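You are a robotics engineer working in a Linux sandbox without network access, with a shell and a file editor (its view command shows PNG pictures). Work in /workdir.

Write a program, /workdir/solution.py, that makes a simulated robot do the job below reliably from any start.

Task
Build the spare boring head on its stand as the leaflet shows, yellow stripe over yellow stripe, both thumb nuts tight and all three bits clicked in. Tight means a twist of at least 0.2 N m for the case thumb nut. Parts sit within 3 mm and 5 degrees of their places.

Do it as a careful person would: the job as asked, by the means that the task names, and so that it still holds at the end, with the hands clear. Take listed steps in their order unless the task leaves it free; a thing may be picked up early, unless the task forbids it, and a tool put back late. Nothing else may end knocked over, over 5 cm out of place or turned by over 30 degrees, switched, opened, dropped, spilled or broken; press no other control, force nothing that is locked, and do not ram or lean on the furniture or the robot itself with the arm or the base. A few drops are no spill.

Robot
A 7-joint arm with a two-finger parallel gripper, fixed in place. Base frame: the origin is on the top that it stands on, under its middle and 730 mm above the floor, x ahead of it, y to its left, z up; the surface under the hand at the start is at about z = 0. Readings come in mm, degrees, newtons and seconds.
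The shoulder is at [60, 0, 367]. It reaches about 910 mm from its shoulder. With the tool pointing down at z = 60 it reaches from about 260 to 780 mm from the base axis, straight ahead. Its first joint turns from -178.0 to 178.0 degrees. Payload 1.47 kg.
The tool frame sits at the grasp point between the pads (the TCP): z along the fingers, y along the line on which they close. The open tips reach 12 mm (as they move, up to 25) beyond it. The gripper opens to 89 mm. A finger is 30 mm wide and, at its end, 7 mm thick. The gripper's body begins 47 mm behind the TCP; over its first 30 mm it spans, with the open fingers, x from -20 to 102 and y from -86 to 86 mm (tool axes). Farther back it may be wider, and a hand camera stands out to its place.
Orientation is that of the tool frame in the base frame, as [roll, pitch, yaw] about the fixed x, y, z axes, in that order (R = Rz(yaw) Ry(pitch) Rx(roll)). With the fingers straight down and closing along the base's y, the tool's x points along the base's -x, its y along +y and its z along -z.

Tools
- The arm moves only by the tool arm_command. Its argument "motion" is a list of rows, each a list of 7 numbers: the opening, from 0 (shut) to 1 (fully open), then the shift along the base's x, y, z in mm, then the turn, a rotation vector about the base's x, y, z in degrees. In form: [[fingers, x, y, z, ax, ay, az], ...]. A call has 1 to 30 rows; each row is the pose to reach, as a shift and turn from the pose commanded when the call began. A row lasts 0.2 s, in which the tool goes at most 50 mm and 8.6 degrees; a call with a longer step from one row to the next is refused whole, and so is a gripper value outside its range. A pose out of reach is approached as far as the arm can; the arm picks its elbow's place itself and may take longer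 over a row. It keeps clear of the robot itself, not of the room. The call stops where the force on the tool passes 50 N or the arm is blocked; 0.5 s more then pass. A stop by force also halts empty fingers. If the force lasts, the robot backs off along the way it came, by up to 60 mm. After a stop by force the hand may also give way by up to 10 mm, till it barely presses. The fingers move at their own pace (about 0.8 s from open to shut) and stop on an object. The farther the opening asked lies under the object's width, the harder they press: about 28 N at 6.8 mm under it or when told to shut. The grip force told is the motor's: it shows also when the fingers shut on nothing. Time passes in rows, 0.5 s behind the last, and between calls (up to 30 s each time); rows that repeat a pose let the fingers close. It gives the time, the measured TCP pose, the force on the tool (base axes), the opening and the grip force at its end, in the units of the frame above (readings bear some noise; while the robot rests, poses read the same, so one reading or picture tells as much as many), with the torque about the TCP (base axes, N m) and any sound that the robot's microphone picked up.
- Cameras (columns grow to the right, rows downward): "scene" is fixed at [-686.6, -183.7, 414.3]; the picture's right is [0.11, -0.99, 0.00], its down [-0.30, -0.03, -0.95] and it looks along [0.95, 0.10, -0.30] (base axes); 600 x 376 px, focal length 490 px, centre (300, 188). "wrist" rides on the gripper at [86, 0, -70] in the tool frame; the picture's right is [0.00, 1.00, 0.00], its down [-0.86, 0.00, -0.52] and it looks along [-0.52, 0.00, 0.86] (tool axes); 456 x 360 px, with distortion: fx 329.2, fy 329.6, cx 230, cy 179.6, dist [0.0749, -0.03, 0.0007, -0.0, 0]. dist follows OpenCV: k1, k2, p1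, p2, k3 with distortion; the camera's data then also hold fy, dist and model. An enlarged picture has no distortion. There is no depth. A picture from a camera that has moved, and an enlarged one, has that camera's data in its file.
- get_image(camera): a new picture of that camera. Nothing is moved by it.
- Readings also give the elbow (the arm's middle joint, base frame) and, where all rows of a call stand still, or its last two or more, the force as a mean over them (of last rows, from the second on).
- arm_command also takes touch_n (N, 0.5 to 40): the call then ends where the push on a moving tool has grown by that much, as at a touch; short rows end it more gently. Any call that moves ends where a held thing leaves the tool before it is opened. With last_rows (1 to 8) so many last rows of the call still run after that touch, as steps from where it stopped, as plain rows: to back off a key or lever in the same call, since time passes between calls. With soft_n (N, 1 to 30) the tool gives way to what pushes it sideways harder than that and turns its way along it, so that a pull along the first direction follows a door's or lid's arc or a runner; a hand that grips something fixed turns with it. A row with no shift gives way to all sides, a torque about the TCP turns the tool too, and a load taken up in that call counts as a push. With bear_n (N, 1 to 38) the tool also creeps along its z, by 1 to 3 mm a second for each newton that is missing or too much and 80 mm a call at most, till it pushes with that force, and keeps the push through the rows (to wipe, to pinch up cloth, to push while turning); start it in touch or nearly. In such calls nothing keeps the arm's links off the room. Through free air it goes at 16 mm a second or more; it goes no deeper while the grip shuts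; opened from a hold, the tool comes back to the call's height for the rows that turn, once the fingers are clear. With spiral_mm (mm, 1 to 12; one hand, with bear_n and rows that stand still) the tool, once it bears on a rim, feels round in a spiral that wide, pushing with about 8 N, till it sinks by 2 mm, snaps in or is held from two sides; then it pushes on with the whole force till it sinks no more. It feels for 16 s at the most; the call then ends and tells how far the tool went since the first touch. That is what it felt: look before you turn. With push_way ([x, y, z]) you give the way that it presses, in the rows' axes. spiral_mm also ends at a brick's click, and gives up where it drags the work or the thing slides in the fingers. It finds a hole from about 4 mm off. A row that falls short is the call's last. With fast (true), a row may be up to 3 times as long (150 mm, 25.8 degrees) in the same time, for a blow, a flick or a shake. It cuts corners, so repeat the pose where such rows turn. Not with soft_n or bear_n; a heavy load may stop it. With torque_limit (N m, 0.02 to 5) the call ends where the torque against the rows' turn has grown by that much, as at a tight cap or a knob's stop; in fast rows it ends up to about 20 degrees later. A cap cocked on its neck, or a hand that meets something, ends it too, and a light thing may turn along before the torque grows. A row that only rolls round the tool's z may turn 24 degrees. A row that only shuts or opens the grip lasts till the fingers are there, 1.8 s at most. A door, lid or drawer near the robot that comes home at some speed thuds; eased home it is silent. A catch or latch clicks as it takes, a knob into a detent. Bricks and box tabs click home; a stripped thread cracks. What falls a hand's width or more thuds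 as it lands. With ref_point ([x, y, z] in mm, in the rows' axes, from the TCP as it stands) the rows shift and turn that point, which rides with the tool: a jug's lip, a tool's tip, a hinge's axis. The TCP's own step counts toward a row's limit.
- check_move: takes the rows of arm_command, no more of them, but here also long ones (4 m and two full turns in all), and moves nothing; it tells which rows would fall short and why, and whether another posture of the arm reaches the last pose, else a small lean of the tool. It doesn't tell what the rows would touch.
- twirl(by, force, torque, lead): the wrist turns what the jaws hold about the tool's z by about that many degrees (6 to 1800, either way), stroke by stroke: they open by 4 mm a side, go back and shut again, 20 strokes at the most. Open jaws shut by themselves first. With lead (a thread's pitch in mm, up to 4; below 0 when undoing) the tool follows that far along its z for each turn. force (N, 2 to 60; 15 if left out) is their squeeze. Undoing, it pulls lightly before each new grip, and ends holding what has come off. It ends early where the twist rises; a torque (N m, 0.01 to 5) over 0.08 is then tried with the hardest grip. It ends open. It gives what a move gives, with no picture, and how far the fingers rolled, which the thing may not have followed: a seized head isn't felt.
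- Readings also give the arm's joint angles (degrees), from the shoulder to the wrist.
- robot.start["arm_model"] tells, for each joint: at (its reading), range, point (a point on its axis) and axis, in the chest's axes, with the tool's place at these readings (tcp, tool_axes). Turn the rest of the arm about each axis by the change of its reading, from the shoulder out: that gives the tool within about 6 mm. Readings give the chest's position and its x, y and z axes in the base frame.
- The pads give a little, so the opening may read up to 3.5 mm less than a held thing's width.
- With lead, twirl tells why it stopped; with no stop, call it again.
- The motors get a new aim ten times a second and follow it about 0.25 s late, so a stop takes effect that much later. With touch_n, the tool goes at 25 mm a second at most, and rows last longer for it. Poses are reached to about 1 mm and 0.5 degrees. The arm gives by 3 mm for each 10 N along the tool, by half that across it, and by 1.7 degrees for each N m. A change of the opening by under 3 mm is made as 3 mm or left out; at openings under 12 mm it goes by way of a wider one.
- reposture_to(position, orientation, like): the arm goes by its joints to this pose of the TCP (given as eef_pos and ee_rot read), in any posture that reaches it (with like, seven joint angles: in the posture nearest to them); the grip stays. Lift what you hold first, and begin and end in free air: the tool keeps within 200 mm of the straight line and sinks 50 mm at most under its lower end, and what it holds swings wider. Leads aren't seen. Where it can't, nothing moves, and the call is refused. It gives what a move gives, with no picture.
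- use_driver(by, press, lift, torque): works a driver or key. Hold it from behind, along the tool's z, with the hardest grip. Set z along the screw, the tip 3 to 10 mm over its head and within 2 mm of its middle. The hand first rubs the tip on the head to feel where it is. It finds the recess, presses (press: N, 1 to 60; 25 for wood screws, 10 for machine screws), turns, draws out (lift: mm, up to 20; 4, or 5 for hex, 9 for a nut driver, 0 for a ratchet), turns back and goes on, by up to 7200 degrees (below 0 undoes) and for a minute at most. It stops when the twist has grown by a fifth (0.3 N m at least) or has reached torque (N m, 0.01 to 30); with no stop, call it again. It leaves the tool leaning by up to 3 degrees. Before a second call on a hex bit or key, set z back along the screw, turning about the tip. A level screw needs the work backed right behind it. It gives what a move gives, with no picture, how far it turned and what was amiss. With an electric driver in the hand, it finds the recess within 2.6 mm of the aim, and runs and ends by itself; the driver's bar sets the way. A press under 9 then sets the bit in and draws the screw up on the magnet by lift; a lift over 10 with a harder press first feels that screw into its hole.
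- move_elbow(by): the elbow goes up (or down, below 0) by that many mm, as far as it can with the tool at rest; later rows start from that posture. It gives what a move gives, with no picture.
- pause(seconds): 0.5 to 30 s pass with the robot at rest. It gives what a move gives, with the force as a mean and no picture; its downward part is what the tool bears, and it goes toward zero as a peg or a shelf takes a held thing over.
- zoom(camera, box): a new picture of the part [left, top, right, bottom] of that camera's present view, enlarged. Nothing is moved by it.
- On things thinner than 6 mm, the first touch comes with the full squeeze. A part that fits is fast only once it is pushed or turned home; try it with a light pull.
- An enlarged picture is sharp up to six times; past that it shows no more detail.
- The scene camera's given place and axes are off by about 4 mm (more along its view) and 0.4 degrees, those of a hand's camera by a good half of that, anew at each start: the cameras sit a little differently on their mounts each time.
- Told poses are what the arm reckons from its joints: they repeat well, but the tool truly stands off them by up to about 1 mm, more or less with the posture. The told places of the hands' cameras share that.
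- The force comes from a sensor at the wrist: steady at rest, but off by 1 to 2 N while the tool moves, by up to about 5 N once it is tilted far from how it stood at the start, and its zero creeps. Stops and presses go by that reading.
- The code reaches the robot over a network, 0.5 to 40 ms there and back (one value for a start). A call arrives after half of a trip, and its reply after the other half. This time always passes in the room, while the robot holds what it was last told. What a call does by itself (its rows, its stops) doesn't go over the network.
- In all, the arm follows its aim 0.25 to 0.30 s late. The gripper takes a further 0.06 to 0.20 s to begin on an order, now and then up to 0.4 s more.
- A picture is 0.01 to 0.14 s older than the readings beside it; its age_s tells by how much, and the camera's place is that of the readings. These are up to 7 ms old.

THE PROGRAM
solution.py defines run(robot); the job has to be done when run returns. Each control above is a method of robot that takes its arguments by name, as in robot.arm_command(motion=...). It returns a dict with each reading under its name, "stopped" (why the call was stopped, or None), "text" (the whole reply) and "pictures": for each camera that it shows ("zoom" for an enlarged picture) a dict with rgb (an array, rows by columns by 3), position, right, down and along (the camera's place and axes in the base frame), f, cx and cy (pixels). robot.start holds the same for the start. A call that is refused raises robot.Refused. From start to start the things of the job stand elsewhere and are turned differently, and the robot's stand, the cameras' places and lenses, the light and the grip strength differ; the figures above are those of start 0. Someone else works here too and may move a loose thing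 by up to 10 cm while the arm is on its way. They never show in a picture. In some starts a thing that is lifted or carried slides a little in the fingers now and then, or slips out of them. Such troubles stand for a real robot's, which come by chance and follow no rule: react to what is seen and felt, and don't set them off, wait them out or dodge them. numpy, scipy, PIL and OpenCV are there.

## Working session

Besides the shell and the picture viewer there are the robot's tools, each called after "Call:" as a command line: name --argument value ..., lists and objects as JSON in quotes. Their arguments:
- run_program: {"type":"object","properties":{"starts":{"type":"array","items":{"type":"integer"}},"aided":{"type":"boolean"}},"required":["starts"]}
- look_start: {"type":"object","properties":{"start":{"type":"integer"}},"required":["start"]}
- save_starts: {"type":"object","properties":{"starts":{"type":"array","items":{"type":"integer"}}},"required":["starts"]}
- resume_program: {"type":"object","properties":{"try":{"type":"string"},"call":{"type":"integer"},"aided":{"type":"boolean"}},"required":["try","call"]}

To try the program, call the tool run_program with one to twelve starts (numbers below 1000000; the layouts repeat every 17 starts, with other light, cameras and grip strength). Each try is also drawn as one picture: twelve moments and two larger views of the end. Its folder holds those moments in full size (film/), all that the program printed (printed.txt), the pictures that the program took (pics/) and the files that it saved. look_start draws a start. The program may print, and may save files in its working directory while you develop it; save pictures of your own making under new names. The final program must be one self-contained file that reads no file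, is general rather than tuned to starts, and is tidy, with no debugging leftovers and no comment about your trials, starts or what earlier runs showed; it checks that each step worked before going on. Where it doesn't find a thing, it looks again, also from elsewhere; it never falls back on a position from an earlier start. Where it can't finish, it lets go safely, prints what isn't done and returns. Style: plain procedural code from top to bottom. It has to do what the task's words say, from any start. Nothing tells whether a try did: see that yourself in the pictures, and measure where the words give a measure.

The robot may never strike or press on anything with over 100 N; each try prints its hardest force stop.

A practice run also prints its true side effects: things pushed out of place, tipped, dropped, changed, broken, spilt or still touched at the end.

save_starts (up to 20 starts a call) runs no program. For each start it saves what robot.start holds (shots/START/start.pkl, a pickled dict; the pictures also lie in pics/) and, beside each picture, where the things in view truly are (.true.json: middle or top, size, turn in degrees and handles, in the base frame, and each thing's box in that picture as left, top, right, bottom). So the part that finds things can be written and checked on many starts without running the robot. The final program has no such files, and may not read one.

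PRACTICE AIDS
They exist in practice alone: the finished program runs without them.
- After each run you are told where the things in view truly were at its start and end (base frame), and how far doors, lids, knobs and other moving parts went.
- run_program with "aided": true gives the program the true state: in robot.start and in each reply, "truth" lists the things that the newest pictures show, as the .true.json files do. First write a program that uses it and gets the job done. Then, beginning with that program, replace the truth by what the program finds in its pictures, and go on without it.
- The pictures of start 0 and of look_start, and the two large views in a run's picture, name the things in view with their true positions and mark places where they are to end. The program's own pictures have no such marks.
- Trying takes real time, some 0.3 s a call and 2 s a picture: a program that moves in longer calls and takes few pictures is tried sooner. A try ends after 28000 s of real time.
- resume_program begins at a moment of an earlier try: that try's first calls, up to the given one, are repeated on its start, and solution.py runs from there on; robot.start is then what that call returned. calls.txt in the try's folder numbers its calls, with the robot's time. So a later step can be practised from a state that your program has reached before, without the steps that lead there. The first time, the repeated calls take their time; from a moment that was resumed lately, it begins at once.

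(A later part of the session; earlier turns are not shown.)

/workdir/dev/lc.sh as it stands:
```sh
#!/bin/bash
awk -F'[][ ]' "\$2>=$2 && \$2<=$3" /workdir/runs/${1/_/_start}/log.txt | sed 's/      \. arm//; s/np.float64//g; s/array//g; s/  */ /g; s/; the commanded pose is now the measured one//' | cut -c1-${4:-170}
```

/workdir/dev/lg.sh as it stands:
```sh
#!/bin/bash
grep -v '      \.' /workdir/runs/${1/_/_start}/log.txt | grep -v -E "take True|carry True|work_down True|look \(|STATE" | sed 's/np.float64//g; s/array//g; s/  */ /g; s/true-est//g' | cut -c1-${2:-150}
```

Call:
run_program --starts '[12,2,10,13]' --aided true

```text
start 12: the program ran to its end; ended at 651 s after 402 calls; force stops 1, the hardest at 64 N; side effects: none; picture: runs/045_start12/film.png
truly, at the start (base frame, mm): bronze bush middle [285.0, 733.0, 9.0], turned -112.0 degrees; side spindle middle [377.0, 487.0, 30.0], turned -59.0 degrees; needle bearing middle [172.0, 199.0, 6.0], turned -24.0 degrees; drive spindle middle [373.0, 695.0, 34.0], turned 84.0 degrees; needle bearing middle [193.0, 140.0, 6.0], turned 67.0 degrees; bronze bush middle [163.0, 722.0, 9.0], turned 175.0 degrees; side spindle middle [105.0, 710.0, 30.0], turned 87.0 degrees; needle bearing middle [373.0, 229.0, 6.0], turned 131.0 degrees; case thumb nut middle [409.0, 434.0, 9.0], turned -148.0 degrees; case thumb nut middle [210.0, 540.0, 9.0], turned -172.0 degrees; dowel drill middle [292.0, 241.0, 34.0], turned 176.0 degrees; hinge cup bit middle [402.0, 285.0, 12.0], turned -78.0 degrees; dowel drill middle [288.0, 187.0, 34.0], turned 176.0 degrees; bit holder middle [288.0, 187.0, 11.0], turned -94.0 degrees; leaflet middle [565.0, 338.0, 133.0], turned -85.0 degrees
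truly, at the end (base frame, mm): bronze bush middle [285.0, 733.0, 9.0], turned -112.0 degrees; side spindle middle [377.0, 487.0, 30.0], turned -59.0 degrees; needle bearing middle [172.0, 199.0, 6.0], turned -24.0 degrees; bronze bush middle [281.0, 535.0, 9.0], turned -63.0 degrees; drive spindle middle [373.0, 695.0, 34.0], turned 84.0 degrees; needle bearing middle [193.0, 140.0, 6.0], turned 67.0 degrees; bronze bush middle [163.0, 722.0, 9.0], turned 175.0 degrees; side spindle middle [105.0, 710.0, 30.0], turned 87.0 degrees; needle bearing middle [373.0, 229.0, 6.0], turned 131.0 degrees; dowel pin middle [270.0, 450.0, 58.0], turned -34.0 degrees; dowel pin middle [229.0, 511.0, 4.0], turned -100.0 degrees; gear case middle [60.0, 265.0, 20.0], turned -93.0 degrees; case thumb nut middle [409.0, 434.0, 9.0], turned -148.0 degrees; case thumb nut middle [210.0, 540.0, 9.0], turned -172.0 degrees; dowel drill middle [292.0, 241.0, 34.0], turned 176.0 degrees; hinge cup bit middle [402.0, 285.0, 12.0], turned -78.0 degrees
Not done: pin, bush, bush, bush, drive spindle, side spindle, side spindle, bearing, bearing, bearing, case, nut, nut, drill, drill, cup bit

start 2: the program ran to its end; ended at 1584 s after 1130 calls; force stops 0; side effects: none; picture: runs/045_start2/film.png
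truly, at the start (base frame, mm): bronze bush middle [837.0, 181.0, 9.0], turned 68.0 degrees; side spindle middle [471.0, 75.0, 30.0], turned -169.0 degrees; needle bearing middle [365.0, 46.0, 6.0], turned -42.0 degrees; bronze bush middle [602.0, 285.0, 9.0], turned 49.0 degrees; drive spindle middle [685.0, 72.0, 34.0], turned -57.0 degrees; bronze bush middle [512.0, 128.0, 9.0], turned 84.0 degrees; side spindle middle [612.0, 323.0, 30.0], turned 179.0 degrees; dowel pin middle [709.0, 34.0, 14.0], turned -32.0 degrees; dowel pin middle [377.0, 94.0, 24.0], turned -167.0 degrees; gear case middle [190.0, 306.0, 20.0], turned 150.0 degrees; case thumb nut middle [745.0, 303.0, 9.0], turned -126.0 degrees; case thumb nut middle [832.0, 224.0, 9.0], turned -84.0 degrees; hinge cup bit middle [27.0, 237.0, 12.0], turned -160.0 degrees; spindle holder middle [655.0, 187.0, 14.0], turned -180.0 degrees; bit holder middle [171.0, 125.0, 11.0], turned 178.0 degrees; leaflet middle [403.0, -156.0, 133.0], turned -173.0 degrees
truly, at the end (base frame, mm): side spindle middle [376.0, 145.0, 80.0], turned 137.0 degrees; drive spindle middle [400.0, 139.0, 75.0], turned -42.0 degrees; side spindle middle [424.0, 146.0, 80.0], turned 165.0 degrees; gear case middle [400.0, 142.0, 76.0], turned -180.0 degrees; case thumb nut middle [332.0, 142.0, 105.0], turned -65.0 degrees; case thumb nut middle [468.0, 142.0, 105.0], turned -6.0 degrees; dowel drill middle [424.0, 146.0, 120.0], turned 58.0 degrees; hinge cup bit middle [40.0, 195.0, 11.0], turned 58.0 degrees; dowel drill middle [376.0, 145.0, 120.0], turned 57.0 degrees; bit holder middle [171.0, 125.0, 11.0], turned 178.0 degrees
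Not done: cup bit

start 10: the program ran to its end; ended at 1245 s after 953 calls; force stops 0; side effects: none; picture: runs/045_start10/film.png
truly, at the start (base frame, mm): bronze bush middle [561.0, -359.0, 9.0], turned -27.0 degrees; side spindle middle [632.0, -385.0, 30.0], turned 29.0 degrees; bronze bush middle [476.0, -317.0, 19.0], turned 13.0 degrees; drive spindle middle [805.0, -118.0, 34.0], turned 106.0 degrees; needle bearing middle [35.0, -302.0, 6.0], turned 33.0 degrees; bronze bush middle [633.0, -112.0, 9.0], turned -25.0 degrees; side spindle middle [353.0, -376.0, 30.0], turned -33.0 degrees; needle bearing middle [69.0, -396.0, 6.0], turned -77.0 degrees; dowel pin middle [592.0, -358.0, 14.0], turned -62.0 degrees; dowel pin middle [580.0, -324.0, 14.0], turned -56.0 degrees; gear case middle [253.0, -59.0, 20.0], turned -154.0 degrees; case thumb nut middle [659.0, -301.0, 9.0], turned 3.0 degrees; case thumb nut middle [590.0, -66.0, 9.0], turned 97.0 degrees; dowel drill middle [212.0, -336.0, 34.0], turned 71.0 degrees; hinge cup bit middle [141.0, -178.0, 12.0], turned 22.0 degrees; dowel drill middle [161.0, -319.0, 34.0], turned 71.0 degrees
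truly, at the end (base frame, mm): side spindle middle [425.0, -255.0, 80.0], turned 82.0 degrees; drive spindle middle [400.0, -261.0, 75.0], turned 120.0 degrees; side spindle middle [376.0, -255.0, 80.0], turned 9.0 degrees; gear case middle [401.0, -257.0, 76.0], turned 180.0 degrees; case thumb nut middle [468.0, -258.0, 105.0], turned 125.0 degrees; case thumb nut middle [332.0, -258.0, 105.0], turned 133.0 degrees; dowel drill middle [376.0, -255.0, 120.0], turned 101.0 degrees; hinge cup bit middle [400.0, -261.0, 120.0], turned 13.0 degrees; dowel drill middle [425.0, -255.0, 120.0], turned 101.0 degrees; spindle holder middle [655.0, -213.0, 14.0], turned -180.0 degrees; leaflet middle [349.0, -570.0, 133.0], turned -176.0 degrees; bit holder middle [161.0, -319.0, 11.0], turned 161.0 degrees
The boring head is built.

start 13: the program ran to its end; ended at 1336 s after 971 calls; force stops 1, the hardest at 65 N; side effects: none; picture: runs/045_start13/film.png
truly, at the start (base frame, mm): bronze bush middle [464.0, 565.0, 9.0], turned -147.0 degrees; side spindle middle [306.0, 622.0, 30.0], turned 155.0 degrees; needle bearing middle [184.0, 60.0, 6.0], turned 121.0 degrees; bronze bush middle [307.0, 453.0, 9.0], turned -61.0 degrees; drive spindle middle [31.0, 474.0, 34.0], turned 90.0 degrees; needle bearing middle [143.0, 217.0, 6.0], turned 1.0 degrees; bronze bush middle [109.0, 679.0, 9.0], turned 127.0 degrees; side spindle middle [364.0, 505.0, 30.0], turned -20.0 degrees; needle bearing middle [394.0, 159.0, 6.0], turned -127.0 degrees; dowel pin middle [349.0, 368.0, 14.0], turned 2.0 degrees; gear case middle [393.0, -76.0, 20.0], turned -24.0 degrees; case thumb nut middle [450.0, 588.0, 9.0], turned 32.0 degrees; case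 thumb nut middle [341.0, 243.0, 9.0], turned 30.0 degrees; dowel drill middle [289.0, 131.0, 34.0], turned -178.0 degrees; hinge cup bit middle [380.0, 90.0, 12.0], turned -32.0 degrees; dowel drill middle [291.0, 77.0, 34.0], turned -178.0 degrees
truly, at the end (base frame, mm): side spindle middle [255.0, 324.0, 80.0], turned -171.0 degrees; drive spindle middle [262.0, 300.0, 75.0], turned 54.0 degrees; side spindle middle [255.0, 276.0, 80.0], turned -5.0 degrees; gear case middle [258.0, 300.0, 76.0], turned -90.0 degrees; case thumb nut middle [258.0, 368.0, 105.0], turned 110.0 degrees; case thumb nut middle [258.0, 232.0, 105.0], turned 153.0 degrees; dowel drill middle [255.0, 276.0, 120.0], turned 159.0 degrees; hinge cup bit middle [262.0, 300.0, 120.0], turned 96.0 degrees; dowel drill middle [255.0, 324.0, 120.0], turned 165.0 degrees; spindle holder middle [222.0, 551.0, 14.0], turned -90.0 degrees; leaflet middle [562.0, 291.0, 133.0], turned -92.0 degrees; bit holder middle [291.0, 77.0, 11.0], turned -88.0 degrees
The boring head is built.
```

```bash
cd /workdir; dev/lg.sh 045_12 140 | grep -v inspect | tail -32; grep -n -B3 "passed its limit" runs/045_start12/log.txt runs/045_start13/log.txt | sed 's/  */ /g' | cut -c1-210
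```

```text
[244 329s] REFUSED reposture_to it found no way there; nothing moved
[246 331s] REFUSED reposture_to it found no way there; nothing moved
[248 332s] REFUSED reposture_to it found no way there; nothing moved
[248 332s] travel FAILED [335.3 0. 82.9]
[248 332s] take False
[248 332s] plan ('pin', ([395., 0., 4.]), 90, ([-85., 14., 0., 2.]), False, (12.5))
[260 358s] hold True 0.75 1 fit-nom [-0. 0.1 -0.6] 0.0 NOM  [-0.2 -0.8 -0.6] tilt 89 vs 90.0 NOW  [-0.2 -0.8 -0.6] tilt 89 vs 90.0
[266 366s] plan ('pin', ([500., 0., 4.]), 90, ([-40. , 14. , -6. , -5.5]), True, (18.4))
[304 422s] look_for True
[304 422s] take False
[304 422s] plan ('pin', ([464.6, -54.2, 4.4]), 88, ([-40. , 14. , -7. , -3.2]), True, (15.5))
[307 435s] REFUSED reposture_to it found no way there; nothing moved
[309 437s] REFUSED reposture_to it found no way there; nothing moved
[311 438s] REFUSED reposture_to it found no way there; nothing moved
[311 438s] travel FAILED [396.5 -55.1 75.2]
[311 438s] take False
[311 438s] plan ('pin', ([464.6, -54.2, 4.4]), 88, ([-85., 14., 0., 2.]), False, (12.6))
[325 470s] hold True 0.72 1 fit-nom [ 0. -0.1 0.6] 0.4 NOM  [-0. -0. -0.3] tilt 91 vs 90.2 NOW  [-0. -0. -0.3] tilt 91 vs 90.2
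[331 479s] plan ('pin', ([ 15.6, 508.1, 4. ]), 90, ([-45. , 14. , -7. , -3.2]), True, (20.6))
[343 502s] travel FAILED [293.9 448.2 115.2]
[343 502s] carry False
[348 514s] put_aside [ 15.5 508.9 12. ]
[354 522s] look_for True
[354 522s] plan ('pin', ([ 16.3, 508.3, 3.7]), 90, ([85., 14., 3., 2.]), False, (14.1))
[367 560s] hold True 0.66 1 fit-nom [ 0. -0. 0.3] 0.1 NOM  [0.1 0. 0. ] tilt 94 vs 89.8 NOW  [0.1 0. 0. ] tilt 94 vs 89.8
[373 569s] plan ('pin', ([535., 0., 4.]), 90, ([-35. , 14. , -7. , -5.5]), True, (20.3))
[387 604s] hold True 0.78 5 fit-nom [-0.1 0. 1.8] 0.3 NOM  [1.7 0.3 1.2] tilt 178 vs 0.2 NOW  [ 1.7 0.3 -0.6] tilt 178 vs 0.5
[401 620s] height 0.3 0.48 SEAT  [-0.4 1.6 -0. ] tilt 180 vs 0.0
[401 620s] FILLED pin
[401 620s] plan None
[401 620s] FAILED pin
[402 651s] END
runs/045_start12/log.txt-211-[341 498s] . arm [17.0, 491.8, 50.1] F [-0. 0.8 -0.5] Mz -0.09 w 8.0
runs/045_start12/log.txt-212-[342 499s] . arm [17.2, 491.7, 77.6] F [0.3 0.2 0.3] Mz -0.07 w 8.0
runs/045_start12/log.txt-213-[342 500s] take True
runs/045_start12/log.txt:214:[343 500s] . rep [245.3, 474.2, 131.9] F [-3.5 0.5 0.6] Mz 0.0 w 8.0 q [ 76 22 -9 142 -13 -12 16] dq 94 stopped: the force on the tool passed its limit at 64 N (the readings are fro
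--
runs/045_start13/log.txt-487-[573 721s] . arm [186.9, 61.4, 49.8] F [ 0. 0. -0.1] Mz -0.01 w 20.9
runs/045_start13/log.txt-488-[574 722s] . arm [187.0, 61.1, 77.7] F [ 0.4 -0.2 -0.2] Mz -0.01 w 20.9
runs/045_start13/log.txt-489-[574 724s] take True
runs/045_start13/log.txt:490:[575 724s] . rep [249.1, 364.8, 126.7] F [ 3.8 -5.5 4.8] Mz -0.06 w 20.4 q [ 80 17 -16 132 4 42 -6] dq 45 stopped: the force on the tool passed its limit at 65 N (the readings are f
```

```bash
cd /workdir && dev/lg.sh 045_2 150 | grep -v inspect | tail -24
```

```text
[844 1150s] plan ('nut', ([312.4, 360.4, 9. ]), 0, ([ 0., 12., 0., 6.]), True, (3.2))
[856 1166s] hold True 0.83 1 fit-nom [-0. -0.1 -0.2] 0.1 NOM  [0.1 0.2 0.2] tilt 0 vs 0.1 NOW  [0.1 0.2 0.2] tilt 0 vs 0.1
[933 1286s] screw_down True
[934 1286s] height 0.1 0.79 SEAT  [ 0.5 -0. 0. ] tilt 0 vs 0.0
[934 1286s] FILLED nut
[934 1286s] plan ('nut', ([130.3, 398.8, 9. ]), 0, ([ 0., 12., 0., 6.]), True, (3.2))
[945 1302s] hold True 0.83 5 fit-nom [-0. -0.1 -3.8] 0.1 NOM  [ 0.2 1. -2.8] tilt 0 vs 0.3 NOW  [0.2 1.2 1. ] tilt 0 vs 0.3
[1022 1426s] screw_down True
[1023 1426s] height -0.7 0.79 SEAT  [0.5 0.6 0. ] tilt 0 vs 0.0
[1023 1426s] FILLED nut
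[1023 1426s] plan ('drill', ([225.5, 121.8, 34.1]), 0, ([-15. , 22. , 2. , -2.5]), True, (10.7))
[1036 1448s] hold True 0.64 1 fit-nom [-0.1 -0. 0. ] 0.2 NOM  [0.2 0.4 0.1] tilt 1 vs 0.3 NOW  [0.2 0.4 0.1] tilt 1 vs 0.3
[1046 1463s] click_in True
[1046 1463s] FILLED drill
[1046 1463s] plan ('drill', ([170.2, 124.3, 34.1]), 0, ([-15. , 22. , 2. , -2.5]), True, (11.5))
[1059 1483s] hold True 0.63 5 fit-nom [ 1.8 -0.2 -1.1] 3.8 NOM  [ 2.6 -0.1 -0.2] tilt 1 vs 0.3 NOW  [ 2.7 -0.1 0.9] tilt 1 vs 3.6
[1072 1501s] click_in True
[1072 1501s] FILLED drill
[1072 1501s] plan ('cup bit', ([ 26.4, 236.1, 12.3]), 75, ([-15. , 49.5, -12. , 4.2]), True, (21.1))
[1129 1555s] look_for True
[1129 1555s] take False
[1129 1555s] plan None
[1129 1555s] FAILED cup bit
[1130 1584s] END
```

```bash
cd /workdir && dev/lc.sh 045_2 1073 1090 175; dev/lc.sh 045_13 563 579 150 | grep -E "rep|plan|take|carry"; dev/lc.sh 045_12 332 347 150| grep -E "rep|plan|take|carry"; ls runs/045_start13 | grep state | tr '\n' ' '
```

```text
[1073 1501s] [394.0, 142.8, 181.8] F [ 0.2 0.2 -0.3] Mz 0.02 w 39.7
[1074 1504s] . rep [393.7, 142.7, 245.9] F [ 0.1 0. -0.3] Mz 0.03 w 39.7 q [ 19 -1 0 131 8 67 21] dq 0
[1075 1505s] . rep [102.9, 291.2, 69.2] F [-2.3 -0.8 -3.6] Mz 0.17 w 39.7 q [ 66 43 -4 116 28 82 -139] dq 2
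[1076 1509s] look (0.61, ([-0.5, -1. , -1.7]), 'true-est [1.2 1.9 1.3] tilt 75 vs 74.8')
[1077 1509s] [103.1, 291.3, 68.4] F [-2.5 -1.5 -3.3] Mz 0.1 w 39.7
[1078 1510s] {'touch_n': 6.0} [53.4, 257.8, 35.8] F [ 0.4 0.4 -0.1] Mz 0.12 w 39.7
[1079 1514s] {'touch_n': 3.0} [51.5, 256.2, 35.0] F [ 0.2 0.3 -0.1] Mz 0.12 w 39.7
[1080 1516s] [51.6, 256.4, 34.2] F [0.2 0.2 1.4] Mz 0.1 w 34.9
[1081 1517s] [51.4, 256.2, 56.3] F [ 0.3 0.5 -0.5] Mz 0.14 w 0.0 stopped in row 4: the held thing left the tool
[1082 1519s] [51.0, 257.7, 56.1] F [-1.1 3.2 -0.6] Mz 0.13 w 88.8
[1083 1521s] . rep [50.6, 258.0, 169.8] F [0.1 0.3 0. ] Mz 0.13 w 88.8 q [ 66 21 0 132 28 85 -133] dq 2
[1084 1522s] . rep [30.5, 251.9, 142.0] F [1.3 0.1 1.8] Mz 0.05 w 88.8 q [ 86 -3 6 154 8 50 -170] dq 6
[1086 1523s] . rep [81.4, 329.6, 450.0] F [2.7 1.2 3.6] Mz -0.02 w 88.8 q [ 87 -29 -1 124 0 85 -169] dq 1
[1087 1525s] . rep [43.3, 298.9, 125.6] F [1.8 0.7 2.6] Mz 0.01 w 88.8 q [ 85 3 6 151 6 41 11] dq 6
[1088 1529s] inspect True
[1089 1529s] [43.3, 299.0, 125.7] F [1.8 0.7 2.6] Mz 0.01 w 88.8
[1090 1531s] . rep [59.8, 429.6, 324.0] F [2. 1.6 4. ] Mz -0.03 w 88.8 q [ 82 -7 8 126 1 62 -1] dq 8
[565 707s] plan ('bearing', ([184.9, 60.6, 5.8]), 0, ([-10. , 6. , 1. , 2.8]), False, (10.3))
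[567 711s] . rep [198.2, 66.4, 97.0] F [ 0.2 -0.1 0.1] Mz -0.02 w 30.5 q [ 79 -64 -90 177 -80 71 50] dq 5
[574 724s] take True
[575 724s] . rep [249.1, 364.8, 126.7] F [ 3.8 -5.5 4.8] Mz -0.06 w 20.4 q [ 80 17 -16 132 4 42 -6] dq 45 stopped: the force on the tool passed its li
[576 727s] . rep [249.1, 365.3, 197.3] F [ 0.6 -0.1 0. ] Mz -0.02 w 20.4 q [ 80 8 -17 129 0 54 -3] dq 2
[577 728s] . rep [10.6, 580.0, 57.7] F [ 0.1 -0.3 -0.1] Mz 0.0 w 20.4 q [95 50 -1 88 6 51 18] dq 1
[333 484s] . rep [15.6, 502.4, 175.4] F [ 0.5 0.4 -0.2] Mz 0.01 w 18.9 q [ 92 16 3 125 -2 34 2] dq 1
[334 486s] . rep [20.9, 444.0, 78.5] F [-0.7 -0.4 0.3] Mz -0.1 w 18.9 q [ 95 42 0 154 0 -61 0] dq 0
[342 500s] take True
[343 500s] . rep [245.3, 474.2, 131.9] F [-3.5 0.5 0.6] Mz 0.0 w 8.0 q [ 76 22 -9 142 -13 -12 16] dq 94 stopped: the force on the tool passed its limi
[343 502s] carry False
[345 504s] . rep [16.6, 492.8, 78.7] F [-0. 0.3 0.4] Mz -0.08 w 8.0 q [ 94 42 2 146 1 -53 -2] dq 1
state_190.pkl state_229.pkl state_272.pkl state_331.pkl state_377.pkl state_430.pkl state_448.pkl state_466.pkl state_485.pkl state_565.pkl state_640.pkl state_705.pkl state_733.pkl state_823.pkl state_913.pkl state_929.pkl state_949.pkl 
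```

```bash
cd /workdir; ls; ls src dev bak; wc -l src/*.py; cat dev/build.py
```

```text
bak
dev
mont.py
pics
runs
shots
solution.py
src
start0
bak:
src_042
src_042b
src_045

dev:
base0.py
build.py
cal11.npy
data.py
ed.py
lc.sh
lg.sh
lib.py
m1.py
m2.py
m3.py
meas.py
off.py
t1.py
t10.py
t11.py
t12.py
t13.py
t14.py
t15.py
t16.py
t17.py
t2.py
t3.py
t4.py
t5.py
t6.py
t7.py
t8.py
t9.py
w.py
x0.py
x1.py
x2.py
x3.py
x4.py
x5.py
x6.py

src:
a_head.py
b_models.py
c_arm.py
d_vision.py
e_room.py
f_motion.py
g_grasp.py
h_survey.py
i_parts.py
j_hand.py
j_seat.py
k_run.py
    64 src/a_head.py
   222 src/b_models.py
    62 src/c_arm.py
   260 src/d_vision.py
   162 src/e_room.py
   236 src/f_motion.py
   211 src/g_grasp.py
    83 src/h_survey.py
   208 src/i_parts.py
   215 src/j_hand.py
   220 src/j_seat.py
   172 src/k_run.py
  2115 total
import sys,glob
src=''.join(open(f).read() for f in sorted(glob.glob('/workdir/src/*.py')))
for extra in sys.argv[1:]:
    if extra.endswith('.py'): src+='\n'+open(extra).read()
    elif extra.endswith('.pkl'): src=src.replace('RESUME = None','RESUME = %r'%('/workdir/'+extra))
    else: src=src.replace('STOP = 99','STOP = '+extra)
open('/workdir/solution.py','w').write(src)
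```

```bash
cd /workdir; cat src/a_head.py src/b_models.py src/c_arm.py
```

```text
"""Builds the spare boring head on its stand, step by step as the leaflet shows.

Lengths are in mm, angles in degrees, forces in newtons, all in the base frame.
"""
import functools
import itertools
import re

import cv2
import numpy as np
from scipy import ndimage, optimize
from scipy.spatial.transform import Rotation

UP = np.array([0.0, 0.0, 1.0])

# What is known about the robot and the room during one run.
W = {}


# ---------------------------------------------------------------- small geometry

def unit(v):
    v = np.asarray(v, float)
    return v / np.maximum(np.linalg.norm(v, axis=-1, keepdims=True), 1e-9)


def turn(vector):
    """Rotation matrix of a rotation vector in degrees."""
    return Rotation.from_rotvec(vector, degrees=True).as_matrix()


def turn_of(matrix):
    return Rotation.from_matrix(matrix).as_rotvec(degrees=True)


def about_z(angle):
    c, s, _ = heading(angle)
    return np.array([[c, -s, 0.0], [s, c, 0.0], [0.0, 0.0, 1.0]])


def heading(angle):
    return np.array([np.cos(np.radians(angle)), np.sin(np.radians(angle)), 0.0])


def bearing_of(v):
    return np.degrees(np.arctan2(v[..., 1], v[..., 0]))


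def wrap(angle):
    return (angle + 180.0) % 360.0 - 180.0


def angle_between(a, b):
    return np.degrees(np.arccos(np.clip(np.sum(unit(a) * unit(b), axis=-1), -1.0, 1.0)))


def turn_onto(a, b):
    """The least rotation that takes one direction to another."""
    return turn(unit(np.cross(a, b)) * angle_between(a, b))


def pointing_down(yaw, tilt=0.0):
    """Tool axes with the fingers down and the camera towards yaw; tilt leans the fingers towards it."""
    return about_z(yaw) @ turn([180.0, 0.0, 0.0]) @ turn([0.0, tilt, 0.0])


# ---------------------------------------------------------------- the things of the job
# A turned part is given from its lower end up: "outside" and "bore" are (height, radius) outlines,
# "rims" the circles that show in a picture, "paint" its coloured stretch (colour, from, to, radius),
# "rests" the tilts at which it lies on a top.

def spindle_shape(journal, colour):
    gear, top = journal + 11.0, journal + 45.0
    return dict(outside=[(0, 2.6), (1.4, 4), (journal, 4), (journal, 12.6), (gear, 12.6), (gear, 7.5), (top - 1, 7.5),
                         (top, 6.5)],
                bore=[(0, 0), (top - 18, 0), (top - 18, 5.1), (top, 5.1)],
                rims=[(1.4, 4), (gear, 7.5), (top - 1, 7.5), (top - 0.4, 5.1)], teeth=[(journal, 12.2), (gear, 12.2)],
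                paint=(colour, journal, gear, 10.0), sunk={"spindle holder": 28.0 - journal}, rests=[0.0, 97.5, 90.0 - np.degrees(np.arctan(8 / journal))],
                count=1 if colour == "black" else 2)


SHAPES = {
    "pin": dict(outside=[(0, 2.5), (1.5, 4), (26.5, 4), (28, 2.5)], bore=[(0, 0), (28, 0)],
                rims=[(0, 2.5), (1.5, 4), (26.5, 4), (28, 2.5)], paint=("steel", 2, 26, 2.0), rests=[0.0, 90.0],
                count=2),
    "bush": dict(outside=[(0, 5.6), (0.8, 6.4), (9, 6.4), (9, 9.5), (17.6, 9.5), (18, 9.1)],
                 bore=[(0, 4.2), (18, 4.2)],
                 rims=[(0.8, 6.4), (0.6, 4.2), (9, 9.5), (17.7, 9.5), (17.3, 4.2)], paint=("bronze", 9, 18, 7.5),
                 rests=[0.0, 180.0, 90.0, 71.0], count=3),
    "drive spindle": spindle_shape(23.0, "black"),
    "side spindle": spindle_shape(14.0, "cream"),
    "bearing": dict(outside=[(0, 10), (0.5, 10.5), (11.5, 10.5), (12, 10)], bore=[(0, 7.7), (12, 7.7)],
                    rims=[(0.5, 10.5), (0.8, 7.7), (12, 10), (12, 8.65)], paint=("red", 12, 12, 9.3),
                    rests=[0.0, 180.0, 90.0], count=3),
    "nut": dict(outside=[(0, 8), (5, 8), (5, 12.9), (18, 12.9)], bore=[(0, 4.2), (18, 4.2)],
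                rims=[(0.3, 8), (0.6, 4.2), (5, 12.8), (17.8, 12.8), (17.3, 4.2)], paint=("brass", 5, 18, 10.5),
                rests=[0.0, 180.0, 90.0], count=2),
    "drill": dict(outside=[(0, 4), (1, 5), (32, 5), (32, 3.5), (53, 3.5), (53, 4), (55, 4), (55, 1), (58, 0.1)],
                  bore=[(0, 0), (58, 0)], rims=[(1, 5), (20, 5), (32, 5), (53, 4), (55, 4)],
                  paint=("orange", 21, 50, 3.5), sunk={"bit holder": 5.0}, rests=[0.0, 90.0], count=2),
    "cup bit": dict(outside=[(0, 4), (1, 5), (45, 5), (45, 17.5), (54, 17.5), (54, 2), (58, 0.1)],
                    bore=[(0, 0), (58, 0)], rims=[(1, 5), (22, 5), (45, 17.5), (54, 17.5)], paint=("black", 24, 54, 4.5), sunk={"bit holder": 5.0},
                    rests=[74.5, 165.0], whole=0.85, count=1),
}
for shape in SHAPES.values():
    shape["outside"], shape["bore"] = np.array(shape["outside"], float), np.array(shape["bore"], float)
    shape["length"] = shape["outside"][-1, 0]
    shape["lies"] = min(shape["rests"], key=lambda tilt: abs(tilt - 92))

# The stand's frame: origin on the bench under its middle, x along its block, y towards the yellow stripe.
BLOCK_TOP, CASE_TOP, STUD_TOP = 56.0, 96.0, 111.0
BORES = [(0.0, -3.0), (24.0, 3.0), (-24.0, 3.0)]
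DOWELS = [(50.0, -12.0), (-50.0, 12.0)]
STUDS = [(68.0, 0.0), (-68.0, 0.0)]

# Flat-topped things: length, width, height of the top, and holes in it (x, y, radius).
SLABS = {
    "stand": (160.0, 48.0, BLOCK_TOP, [(x, y, 6.55) for x, y in BORES] + [(x, y, 4.1) for x, y in DOWELS]),
    "case": (160.0, 48.0, 40.0, [(x, y, 8.0) for x, y in BORES] + [(x, y, 4.5) for x, y in STUDS]),
    "spindle holder": (225.0, 100.0, 28.0, []),
    "bit holder": (160.0, 50.0, 22.0, []),
}
LEAFLET_WIDTH, LEAFLET_LENGTH, LEAFLET_LEAN = 420.0, 297.0, 27.0
BENCH = (1012.0, 820.0)


def thing(kind, pos, rot):
    return dict(kind=kind, pos=np.array(pos, float), rot=np.array(rot, float))


def along(part, height):
    return part["pos"] + height * part["rot"][:, 2]


def middle(item):
    if item["kind"] in SHAPES:
        return along(item, SHAPES[item["kind"]]["length"] / 2)
    return along(item, SLABS[item["kind"]][2] if item["kind"] in SLABS else 0.0)


def at(item, x, y, z):
    return item["pos"] + item["rot"] @ np.array([x, y, z], float)


def underside(item):
    """The height of a thing's lowest point."""
    heights, radii = SHAPES[item["kind"]]["outside"].T if item["kind"] in SHAPES else (0.0, 0.0)
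    axis = item["rot"][:, 2]
    return item["pos"][2] + np.min(heights * axis[2] - radii * np.hypot(*axis[:2]))


def resting(kind, tilt, yaw, spot):
    """A part that rests with its middle over a spot, its axis tilted towards yaw."""
    rot = about_z(yaw) @ turn([0.0, tilt, 0.0])
    item = thing(kind, spot - rot[:, 2] * SHAPES[kind]["length"] / 2, rot)
    item["pos"][2] += spot[2] - underside(item)
    return item


def ring(radius, height, count, x=0.0, y=0.0):
    """Points and tangents of a level circle."""
    a = np.linspace(0, 2 * np.pi, count, endpoint=False)
    c, s = np.cos(a), np.sin(a)
    return np.c_[x + radius * c, y + radius * s, np.full(count, height)], np.c_[-s, c, 0 * a]


def stretch(a, b, count):
    """Points and tangents of a straight edge."""
    a, b = np.array(a, float), np.array(b, float)
    return a + (np.arange(count)[:, None] + 0.5) / count * (b - a), np.tile(unit(b - a), (count, 1))


def flanks(radius, low, high, eye, spacing, x=0.0, y=0.0):
    """The two outlines of an upright cylinder as seen from eye."""
    away = np.hypot(eye[0] - x, eye[1] - y)
    if away <= radius:
        return []
    count = max(2, int((high - low) / spacing))
    sides = np.arctan2(eye[1] - y, eye[0] - x) + np.array([1, -1]) * np.arccos(radius / away)
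    feet = np.c_[x + radius * np.cos(sides), y + radius * np.sin(sides)]
    return [stretch([*foot, low], [*foot, high], count) for foot in feet]


def unhidden(shape, points, eye):
    """Which points of a turned part its own body does not hide from eye."""
    depths = np.r_[np.arange(0.7, 8, 0.9), np.arange(8, 50, 2.5)]
    rays = points[:, None] + unit(eye - points)[:, None] * depths[:, None]
    h, r = rays[..., 2], np.hypot(rays[..., 0], rays[..., 1])
    inside = (h > 0.15) & (h < shape["length"] - 0.15)
    inside &= r < np.interp(h, *shape["outside"].T) - 0.25
    inside &= r > np.interp(h, *shape["bore"].T) + 0.25 * (np.interp(h, *shape["bore"].T) > 0)
    return ~inside.any(axis=1)


def edges_of(item, eye, spacing=1.0, coarse=False):
    """Points and tangents, in the base frame, of the edges that a thing shows to a camera at eye."""
    eye = item["rot"].T @ (eye - item["pos"])
    if item["kind"] in SHAPES:
        shape = SHAPES[item["kind"]]
        rims = shape["rims"] + (shape.get("teeth", []) if coarse else [])
        lines = [ring(r, h, max(8, int(6.3 * r / spacing))) for h, r in rims]
        for (low, r), (high, r_above) in zip(shape["outside"][:-1], shape["outside"][1:]):
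            if r == r_above and high - low > 3 and (r not in (3.5, 12.6) or coarse and r == 12.6):
                lines += flanks(r, low + 0.5, high - 0.5, eye, spacing)
    elif item["kind"] in SLABS:
        length, width, top, holes = SLABS[item["kind"]]
        x, y = length / 2, width / 2
        lines = [ring(r, top, int(6.3 * r / spacing), hx, hy) for hx, hy, r in holes]
        for s in (-1, 1):
            lines += [stretch([6 - x, s * y, top], [x - 6, s * y, top], int(length / spacing / 3)),
                      stretch([s * x, 6 - y, top], [s * x, y - 6, top], int(width / spacing / 3))]
        if item["kind"] == "stand":
            for sx, sy in STUDS:
                lines += flanks(4.0, BLOCK_TOP + 2, BLOCK_TOP + 30, eye, 2 * spacing, sx, sy)
    else:
        x, lean = LEAFLET_WIDTH / 2, np.radians(LEAFLET_LEAN)
        y, z = -LEAFLET_LENGTH * np.sin(lean), LEAFLET_LENGTH * np.cos(lean)
        lines = [stretch([-x, 0, 0], [x, 0, 0], 60)] + [stretch([s, 0, 0], [s, y / 2, z / 2], 20) for s in (-x, x)]
    points, tangents = (np.vstack(part) for part in zip(*lines))
    if item["kind"] in SHAPES:
        shown = unhidden(shape, points, eye)
        points, tangents = points[shown], tangents[shown]
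    return item["pos"] + points @ item["rot"].T, tangents @ item["rot"].T


# ---------------------------------------------------------------- solids, for keeping clear of things

def box(centre, rot, half):
    return dict(centre=np.array(centre, float), rot=rot, half=np.array(half, float), round=False)


def rod(centre, rot, radius, half_length):
    return dict(centre=np.array(centre, float), rot=rot, half=np.array([radius, radius, half_length]), round=True)


def solids_of(item):
    kind, rot = item["kind"], item["rot"]
    if kind in SHAPES:
        outside = SHAPES[kind]["outside"]
        return [rod(along(item, (low + high) / 2), rot, r, (high - low) / 2 + (r < 8) * 1.2 + 0.3)
                for (low, r), (high, r_above) in zip(outside[:-1], outside[1:]) if r == r_above and high - low > 1]
    if kind == "stand":
        solids = [box(at(item, 0, 0, 5), rot, [100, 60, 5]), rod(at(item, 0, 0, 22), rot, 43, 13),
                  box(at(item, 0, 0, 45), rot, [80, 24, 11])]
        solids += [rod(at(item, x, y, 12), rot, 7, 2.5) for x in (-87, 87) for y in (-47, 47)]
        return solids + [rod(at(item, x, y, (BLOCK_TOP + STUD_TOP) / 2), rot, 4, (STUD_TOP - BLOCK_TOP) / 2)
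                         for x, y in STUDS]
    if kind in SLABS:
        length, width, top, _ = SLABS[kind]
        return [box(at(item, 0, 0, top / 2), rot, [length / 2, width / 2, top / 2])]
    board = rot @ turn([LEAFLET_LEAN, 0, 0])
    return [box(item["pos"] + board @ [0, -3, LEAFLET_LENGTH / 2], board, [LEAFLET_WIDTH / 2 + 2, 6, LEAFLET_LENGTH / 2]),
            box(at(item, 0, -135, 65), rot, [LEAFLET_WIDTH / 2, 60, 65])]


BENCH_TOP = box([0, 0, -500], np.eye(3), [3000, 3000, 500])
ROBOT_PLATE = box([5, 35, 85], np.eye(3), [136, 176, 16])
ROBOT_COLUMN = rod([60, 0, 265], np.eye(3), 70, 165)
ROBOT_BODY = [ROBOT_PLATE, rod([0, 0, 35], np.eye(3), 115, 35), ROBOT_COLUMN,
              rod([-95, 165, 300], np.eye(3), 45, 200), rod([-95, 165, 900], np.eye(3), 22, 400)]


def gap_to(solid, points):
    """Distance from points to a solid, below zero inside it."""
    local = (points - solid["centre"]) @ solid["rot"]
    if solid["round"]:
        out = np.stack([np.hypot(local[..., 0], local[..., 1]), np.abs(local[..., 2])], -1) - solid["half"][1:]
    else:
        out = np.abs(local) - solid["half"]
    return np.sqrt((np.maximum(out, 0) ** 2).sum(-1)) + np.minimum(out.max(-1), 0)


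def hidden_by(solids, points, eye):
    """Which points lie in or behind one of the solids, as seen from eye."""
    hidden = np.zeros(points.shape[:-1], bool)
    for solid in solids:
        start = (eye - solid["centre"]) @ solid["rot"]
        way = (points - eye) @ solid["rot"] + 1e-9
        a, b = (-solid["half"] - start) / way, (solid["half"] - start) / way
        enter, leave = np.minimum(a, b).max(-1), np.maximum(a, b).min(-1)
        hit = (enter < leave) & (enter < 0.995) & (leave > 0)
        if solid["round"]:
            nearest = np.clip(-(way[..., :2] @ start[:2]) / np.sum(way[..., :2] ** 2, axis=-1), enter, np.minimum(leave, 0.995))
            hit &= np.linalg.norm(start[:2] + nearest[..., None] * way[..., :2], axis=-1) < solid["half"][0]
        hidden |= hit
    return hidden


# ---------------------------------------------------------------- the arm's model

COLUMN = np.array([60.0, 0.0, 0.0])


def learn_arm(start):
    model = start["arm_model"]
    chest = np.array(start["chest position"])
    W["zero"] = np.array(model["at"])
    W["limits"] = np.array(model["range"])
    W["axes"] = unit(model["axis"])
    W["pivots"] = np.array(model["point"]) + chest
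    W["tcp"] = np.array(model["tcp"]) + chest
    W["tool"] = Rotation.from_matrix(np.array(model["tool_axes"]).T).as_matrix()


def forward(q):
    """TCP, tool axes, joint pivots and joint axes for rows of joint angles."""
    q = np.atleast_2d(q)
    rot, shift = np.tile(np.eye(3), (len(q), 1, 1)), np.zeros((len(q), 3))
    pivots, axes = [], []
    for j in range(7):
        pivot = shift + rot @ W["pivots"][j]
        pivots.append(pivot)
        axes.append(rot @ W["axes"][j])
        rot = rot @ turn((q[:, j] - W["zero"][j])[:, None] * W["axes"][j])
        shift = pivot - rot @ W["pivots"][j]
    return shift + rot @ W["tcp"], rot @ W["tool"], np.stack(pivots, 1), np.stack(axes, 1)


def inverse(p, rot, near, stiff=2):
    """Joint angles for rows of poses, found from postures near them with one joint kept nearly still, and which of
    them are comfortably in reach."""
    p, rot = np.atleast_2d(p), np.reshape(rot, (-1, 3, 3))
    q = np.array(np.broadcast_to(near, (len(p), 7)), float)
    ease = np.where(np.arange(7) == stiff, 0.15, 1.0)
    busy = np.arange(len(p))
    for _ in range(25):
        tcp, tool, pivots, axes = forward(q[busy])
        miss = np.hstack([(p[busy] - tcp) / 300.0, np.radians(turn_of(rot[busy] @ tool.transpose(0, 2, 1)))])
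        jac = np.concatenate([np.cross(axes, tcp[:, None] - pivots) / 300.0, axes], axis=2) * ease[:, None]
        step = ease * (jac @ np.linalg.solve(jac.transpose(0, 2, 1) @ jac + 5e-4 * np.eye(6), miss[:, :, None]))[:, :, 0]
        q[busy] += np.degrees(step) * np.minimum(1.0, 0.5 / np.maximum(np.abs(step).max(axis=1, keepdims=True), 1e-9))
        busy = busy[np.linalg.norm(miss, axis=1) > 1e-3]
        if not len(busy):
            break
    good = np.all((q > W["limits"][:, 0] + 3.0) & (q < W["limits"][:, 1] - 3.0), axis=1)
    good &= q[:, 3] > 36.0
    good[busy] = False
    return q, good


def first_guess(p, rot, side):
    """A rough posture for each pose: with the elbow up (side 0), out to the right (1) or out to the left (-1)."""
    azimuth = bearing_of(p - 247.0 * rot[:, :, 2] - COLUMN)
    q = np.tile([60.0 * side, -70.0, -85.0 * side, 165.0, -80.0 * side, 70.0, 52.0 * side] if side
                else [0.0, 10.0, 0.0, 125.0, 0.0, 45.0, 0.0], (len(p), 1))
    q[:, 0] += azimuth
    q[:, 6] = wrap(q[:, 6] + azimuth - bearing_of(np.cross(rot[:, :, 1], -UP)))
    return q
```

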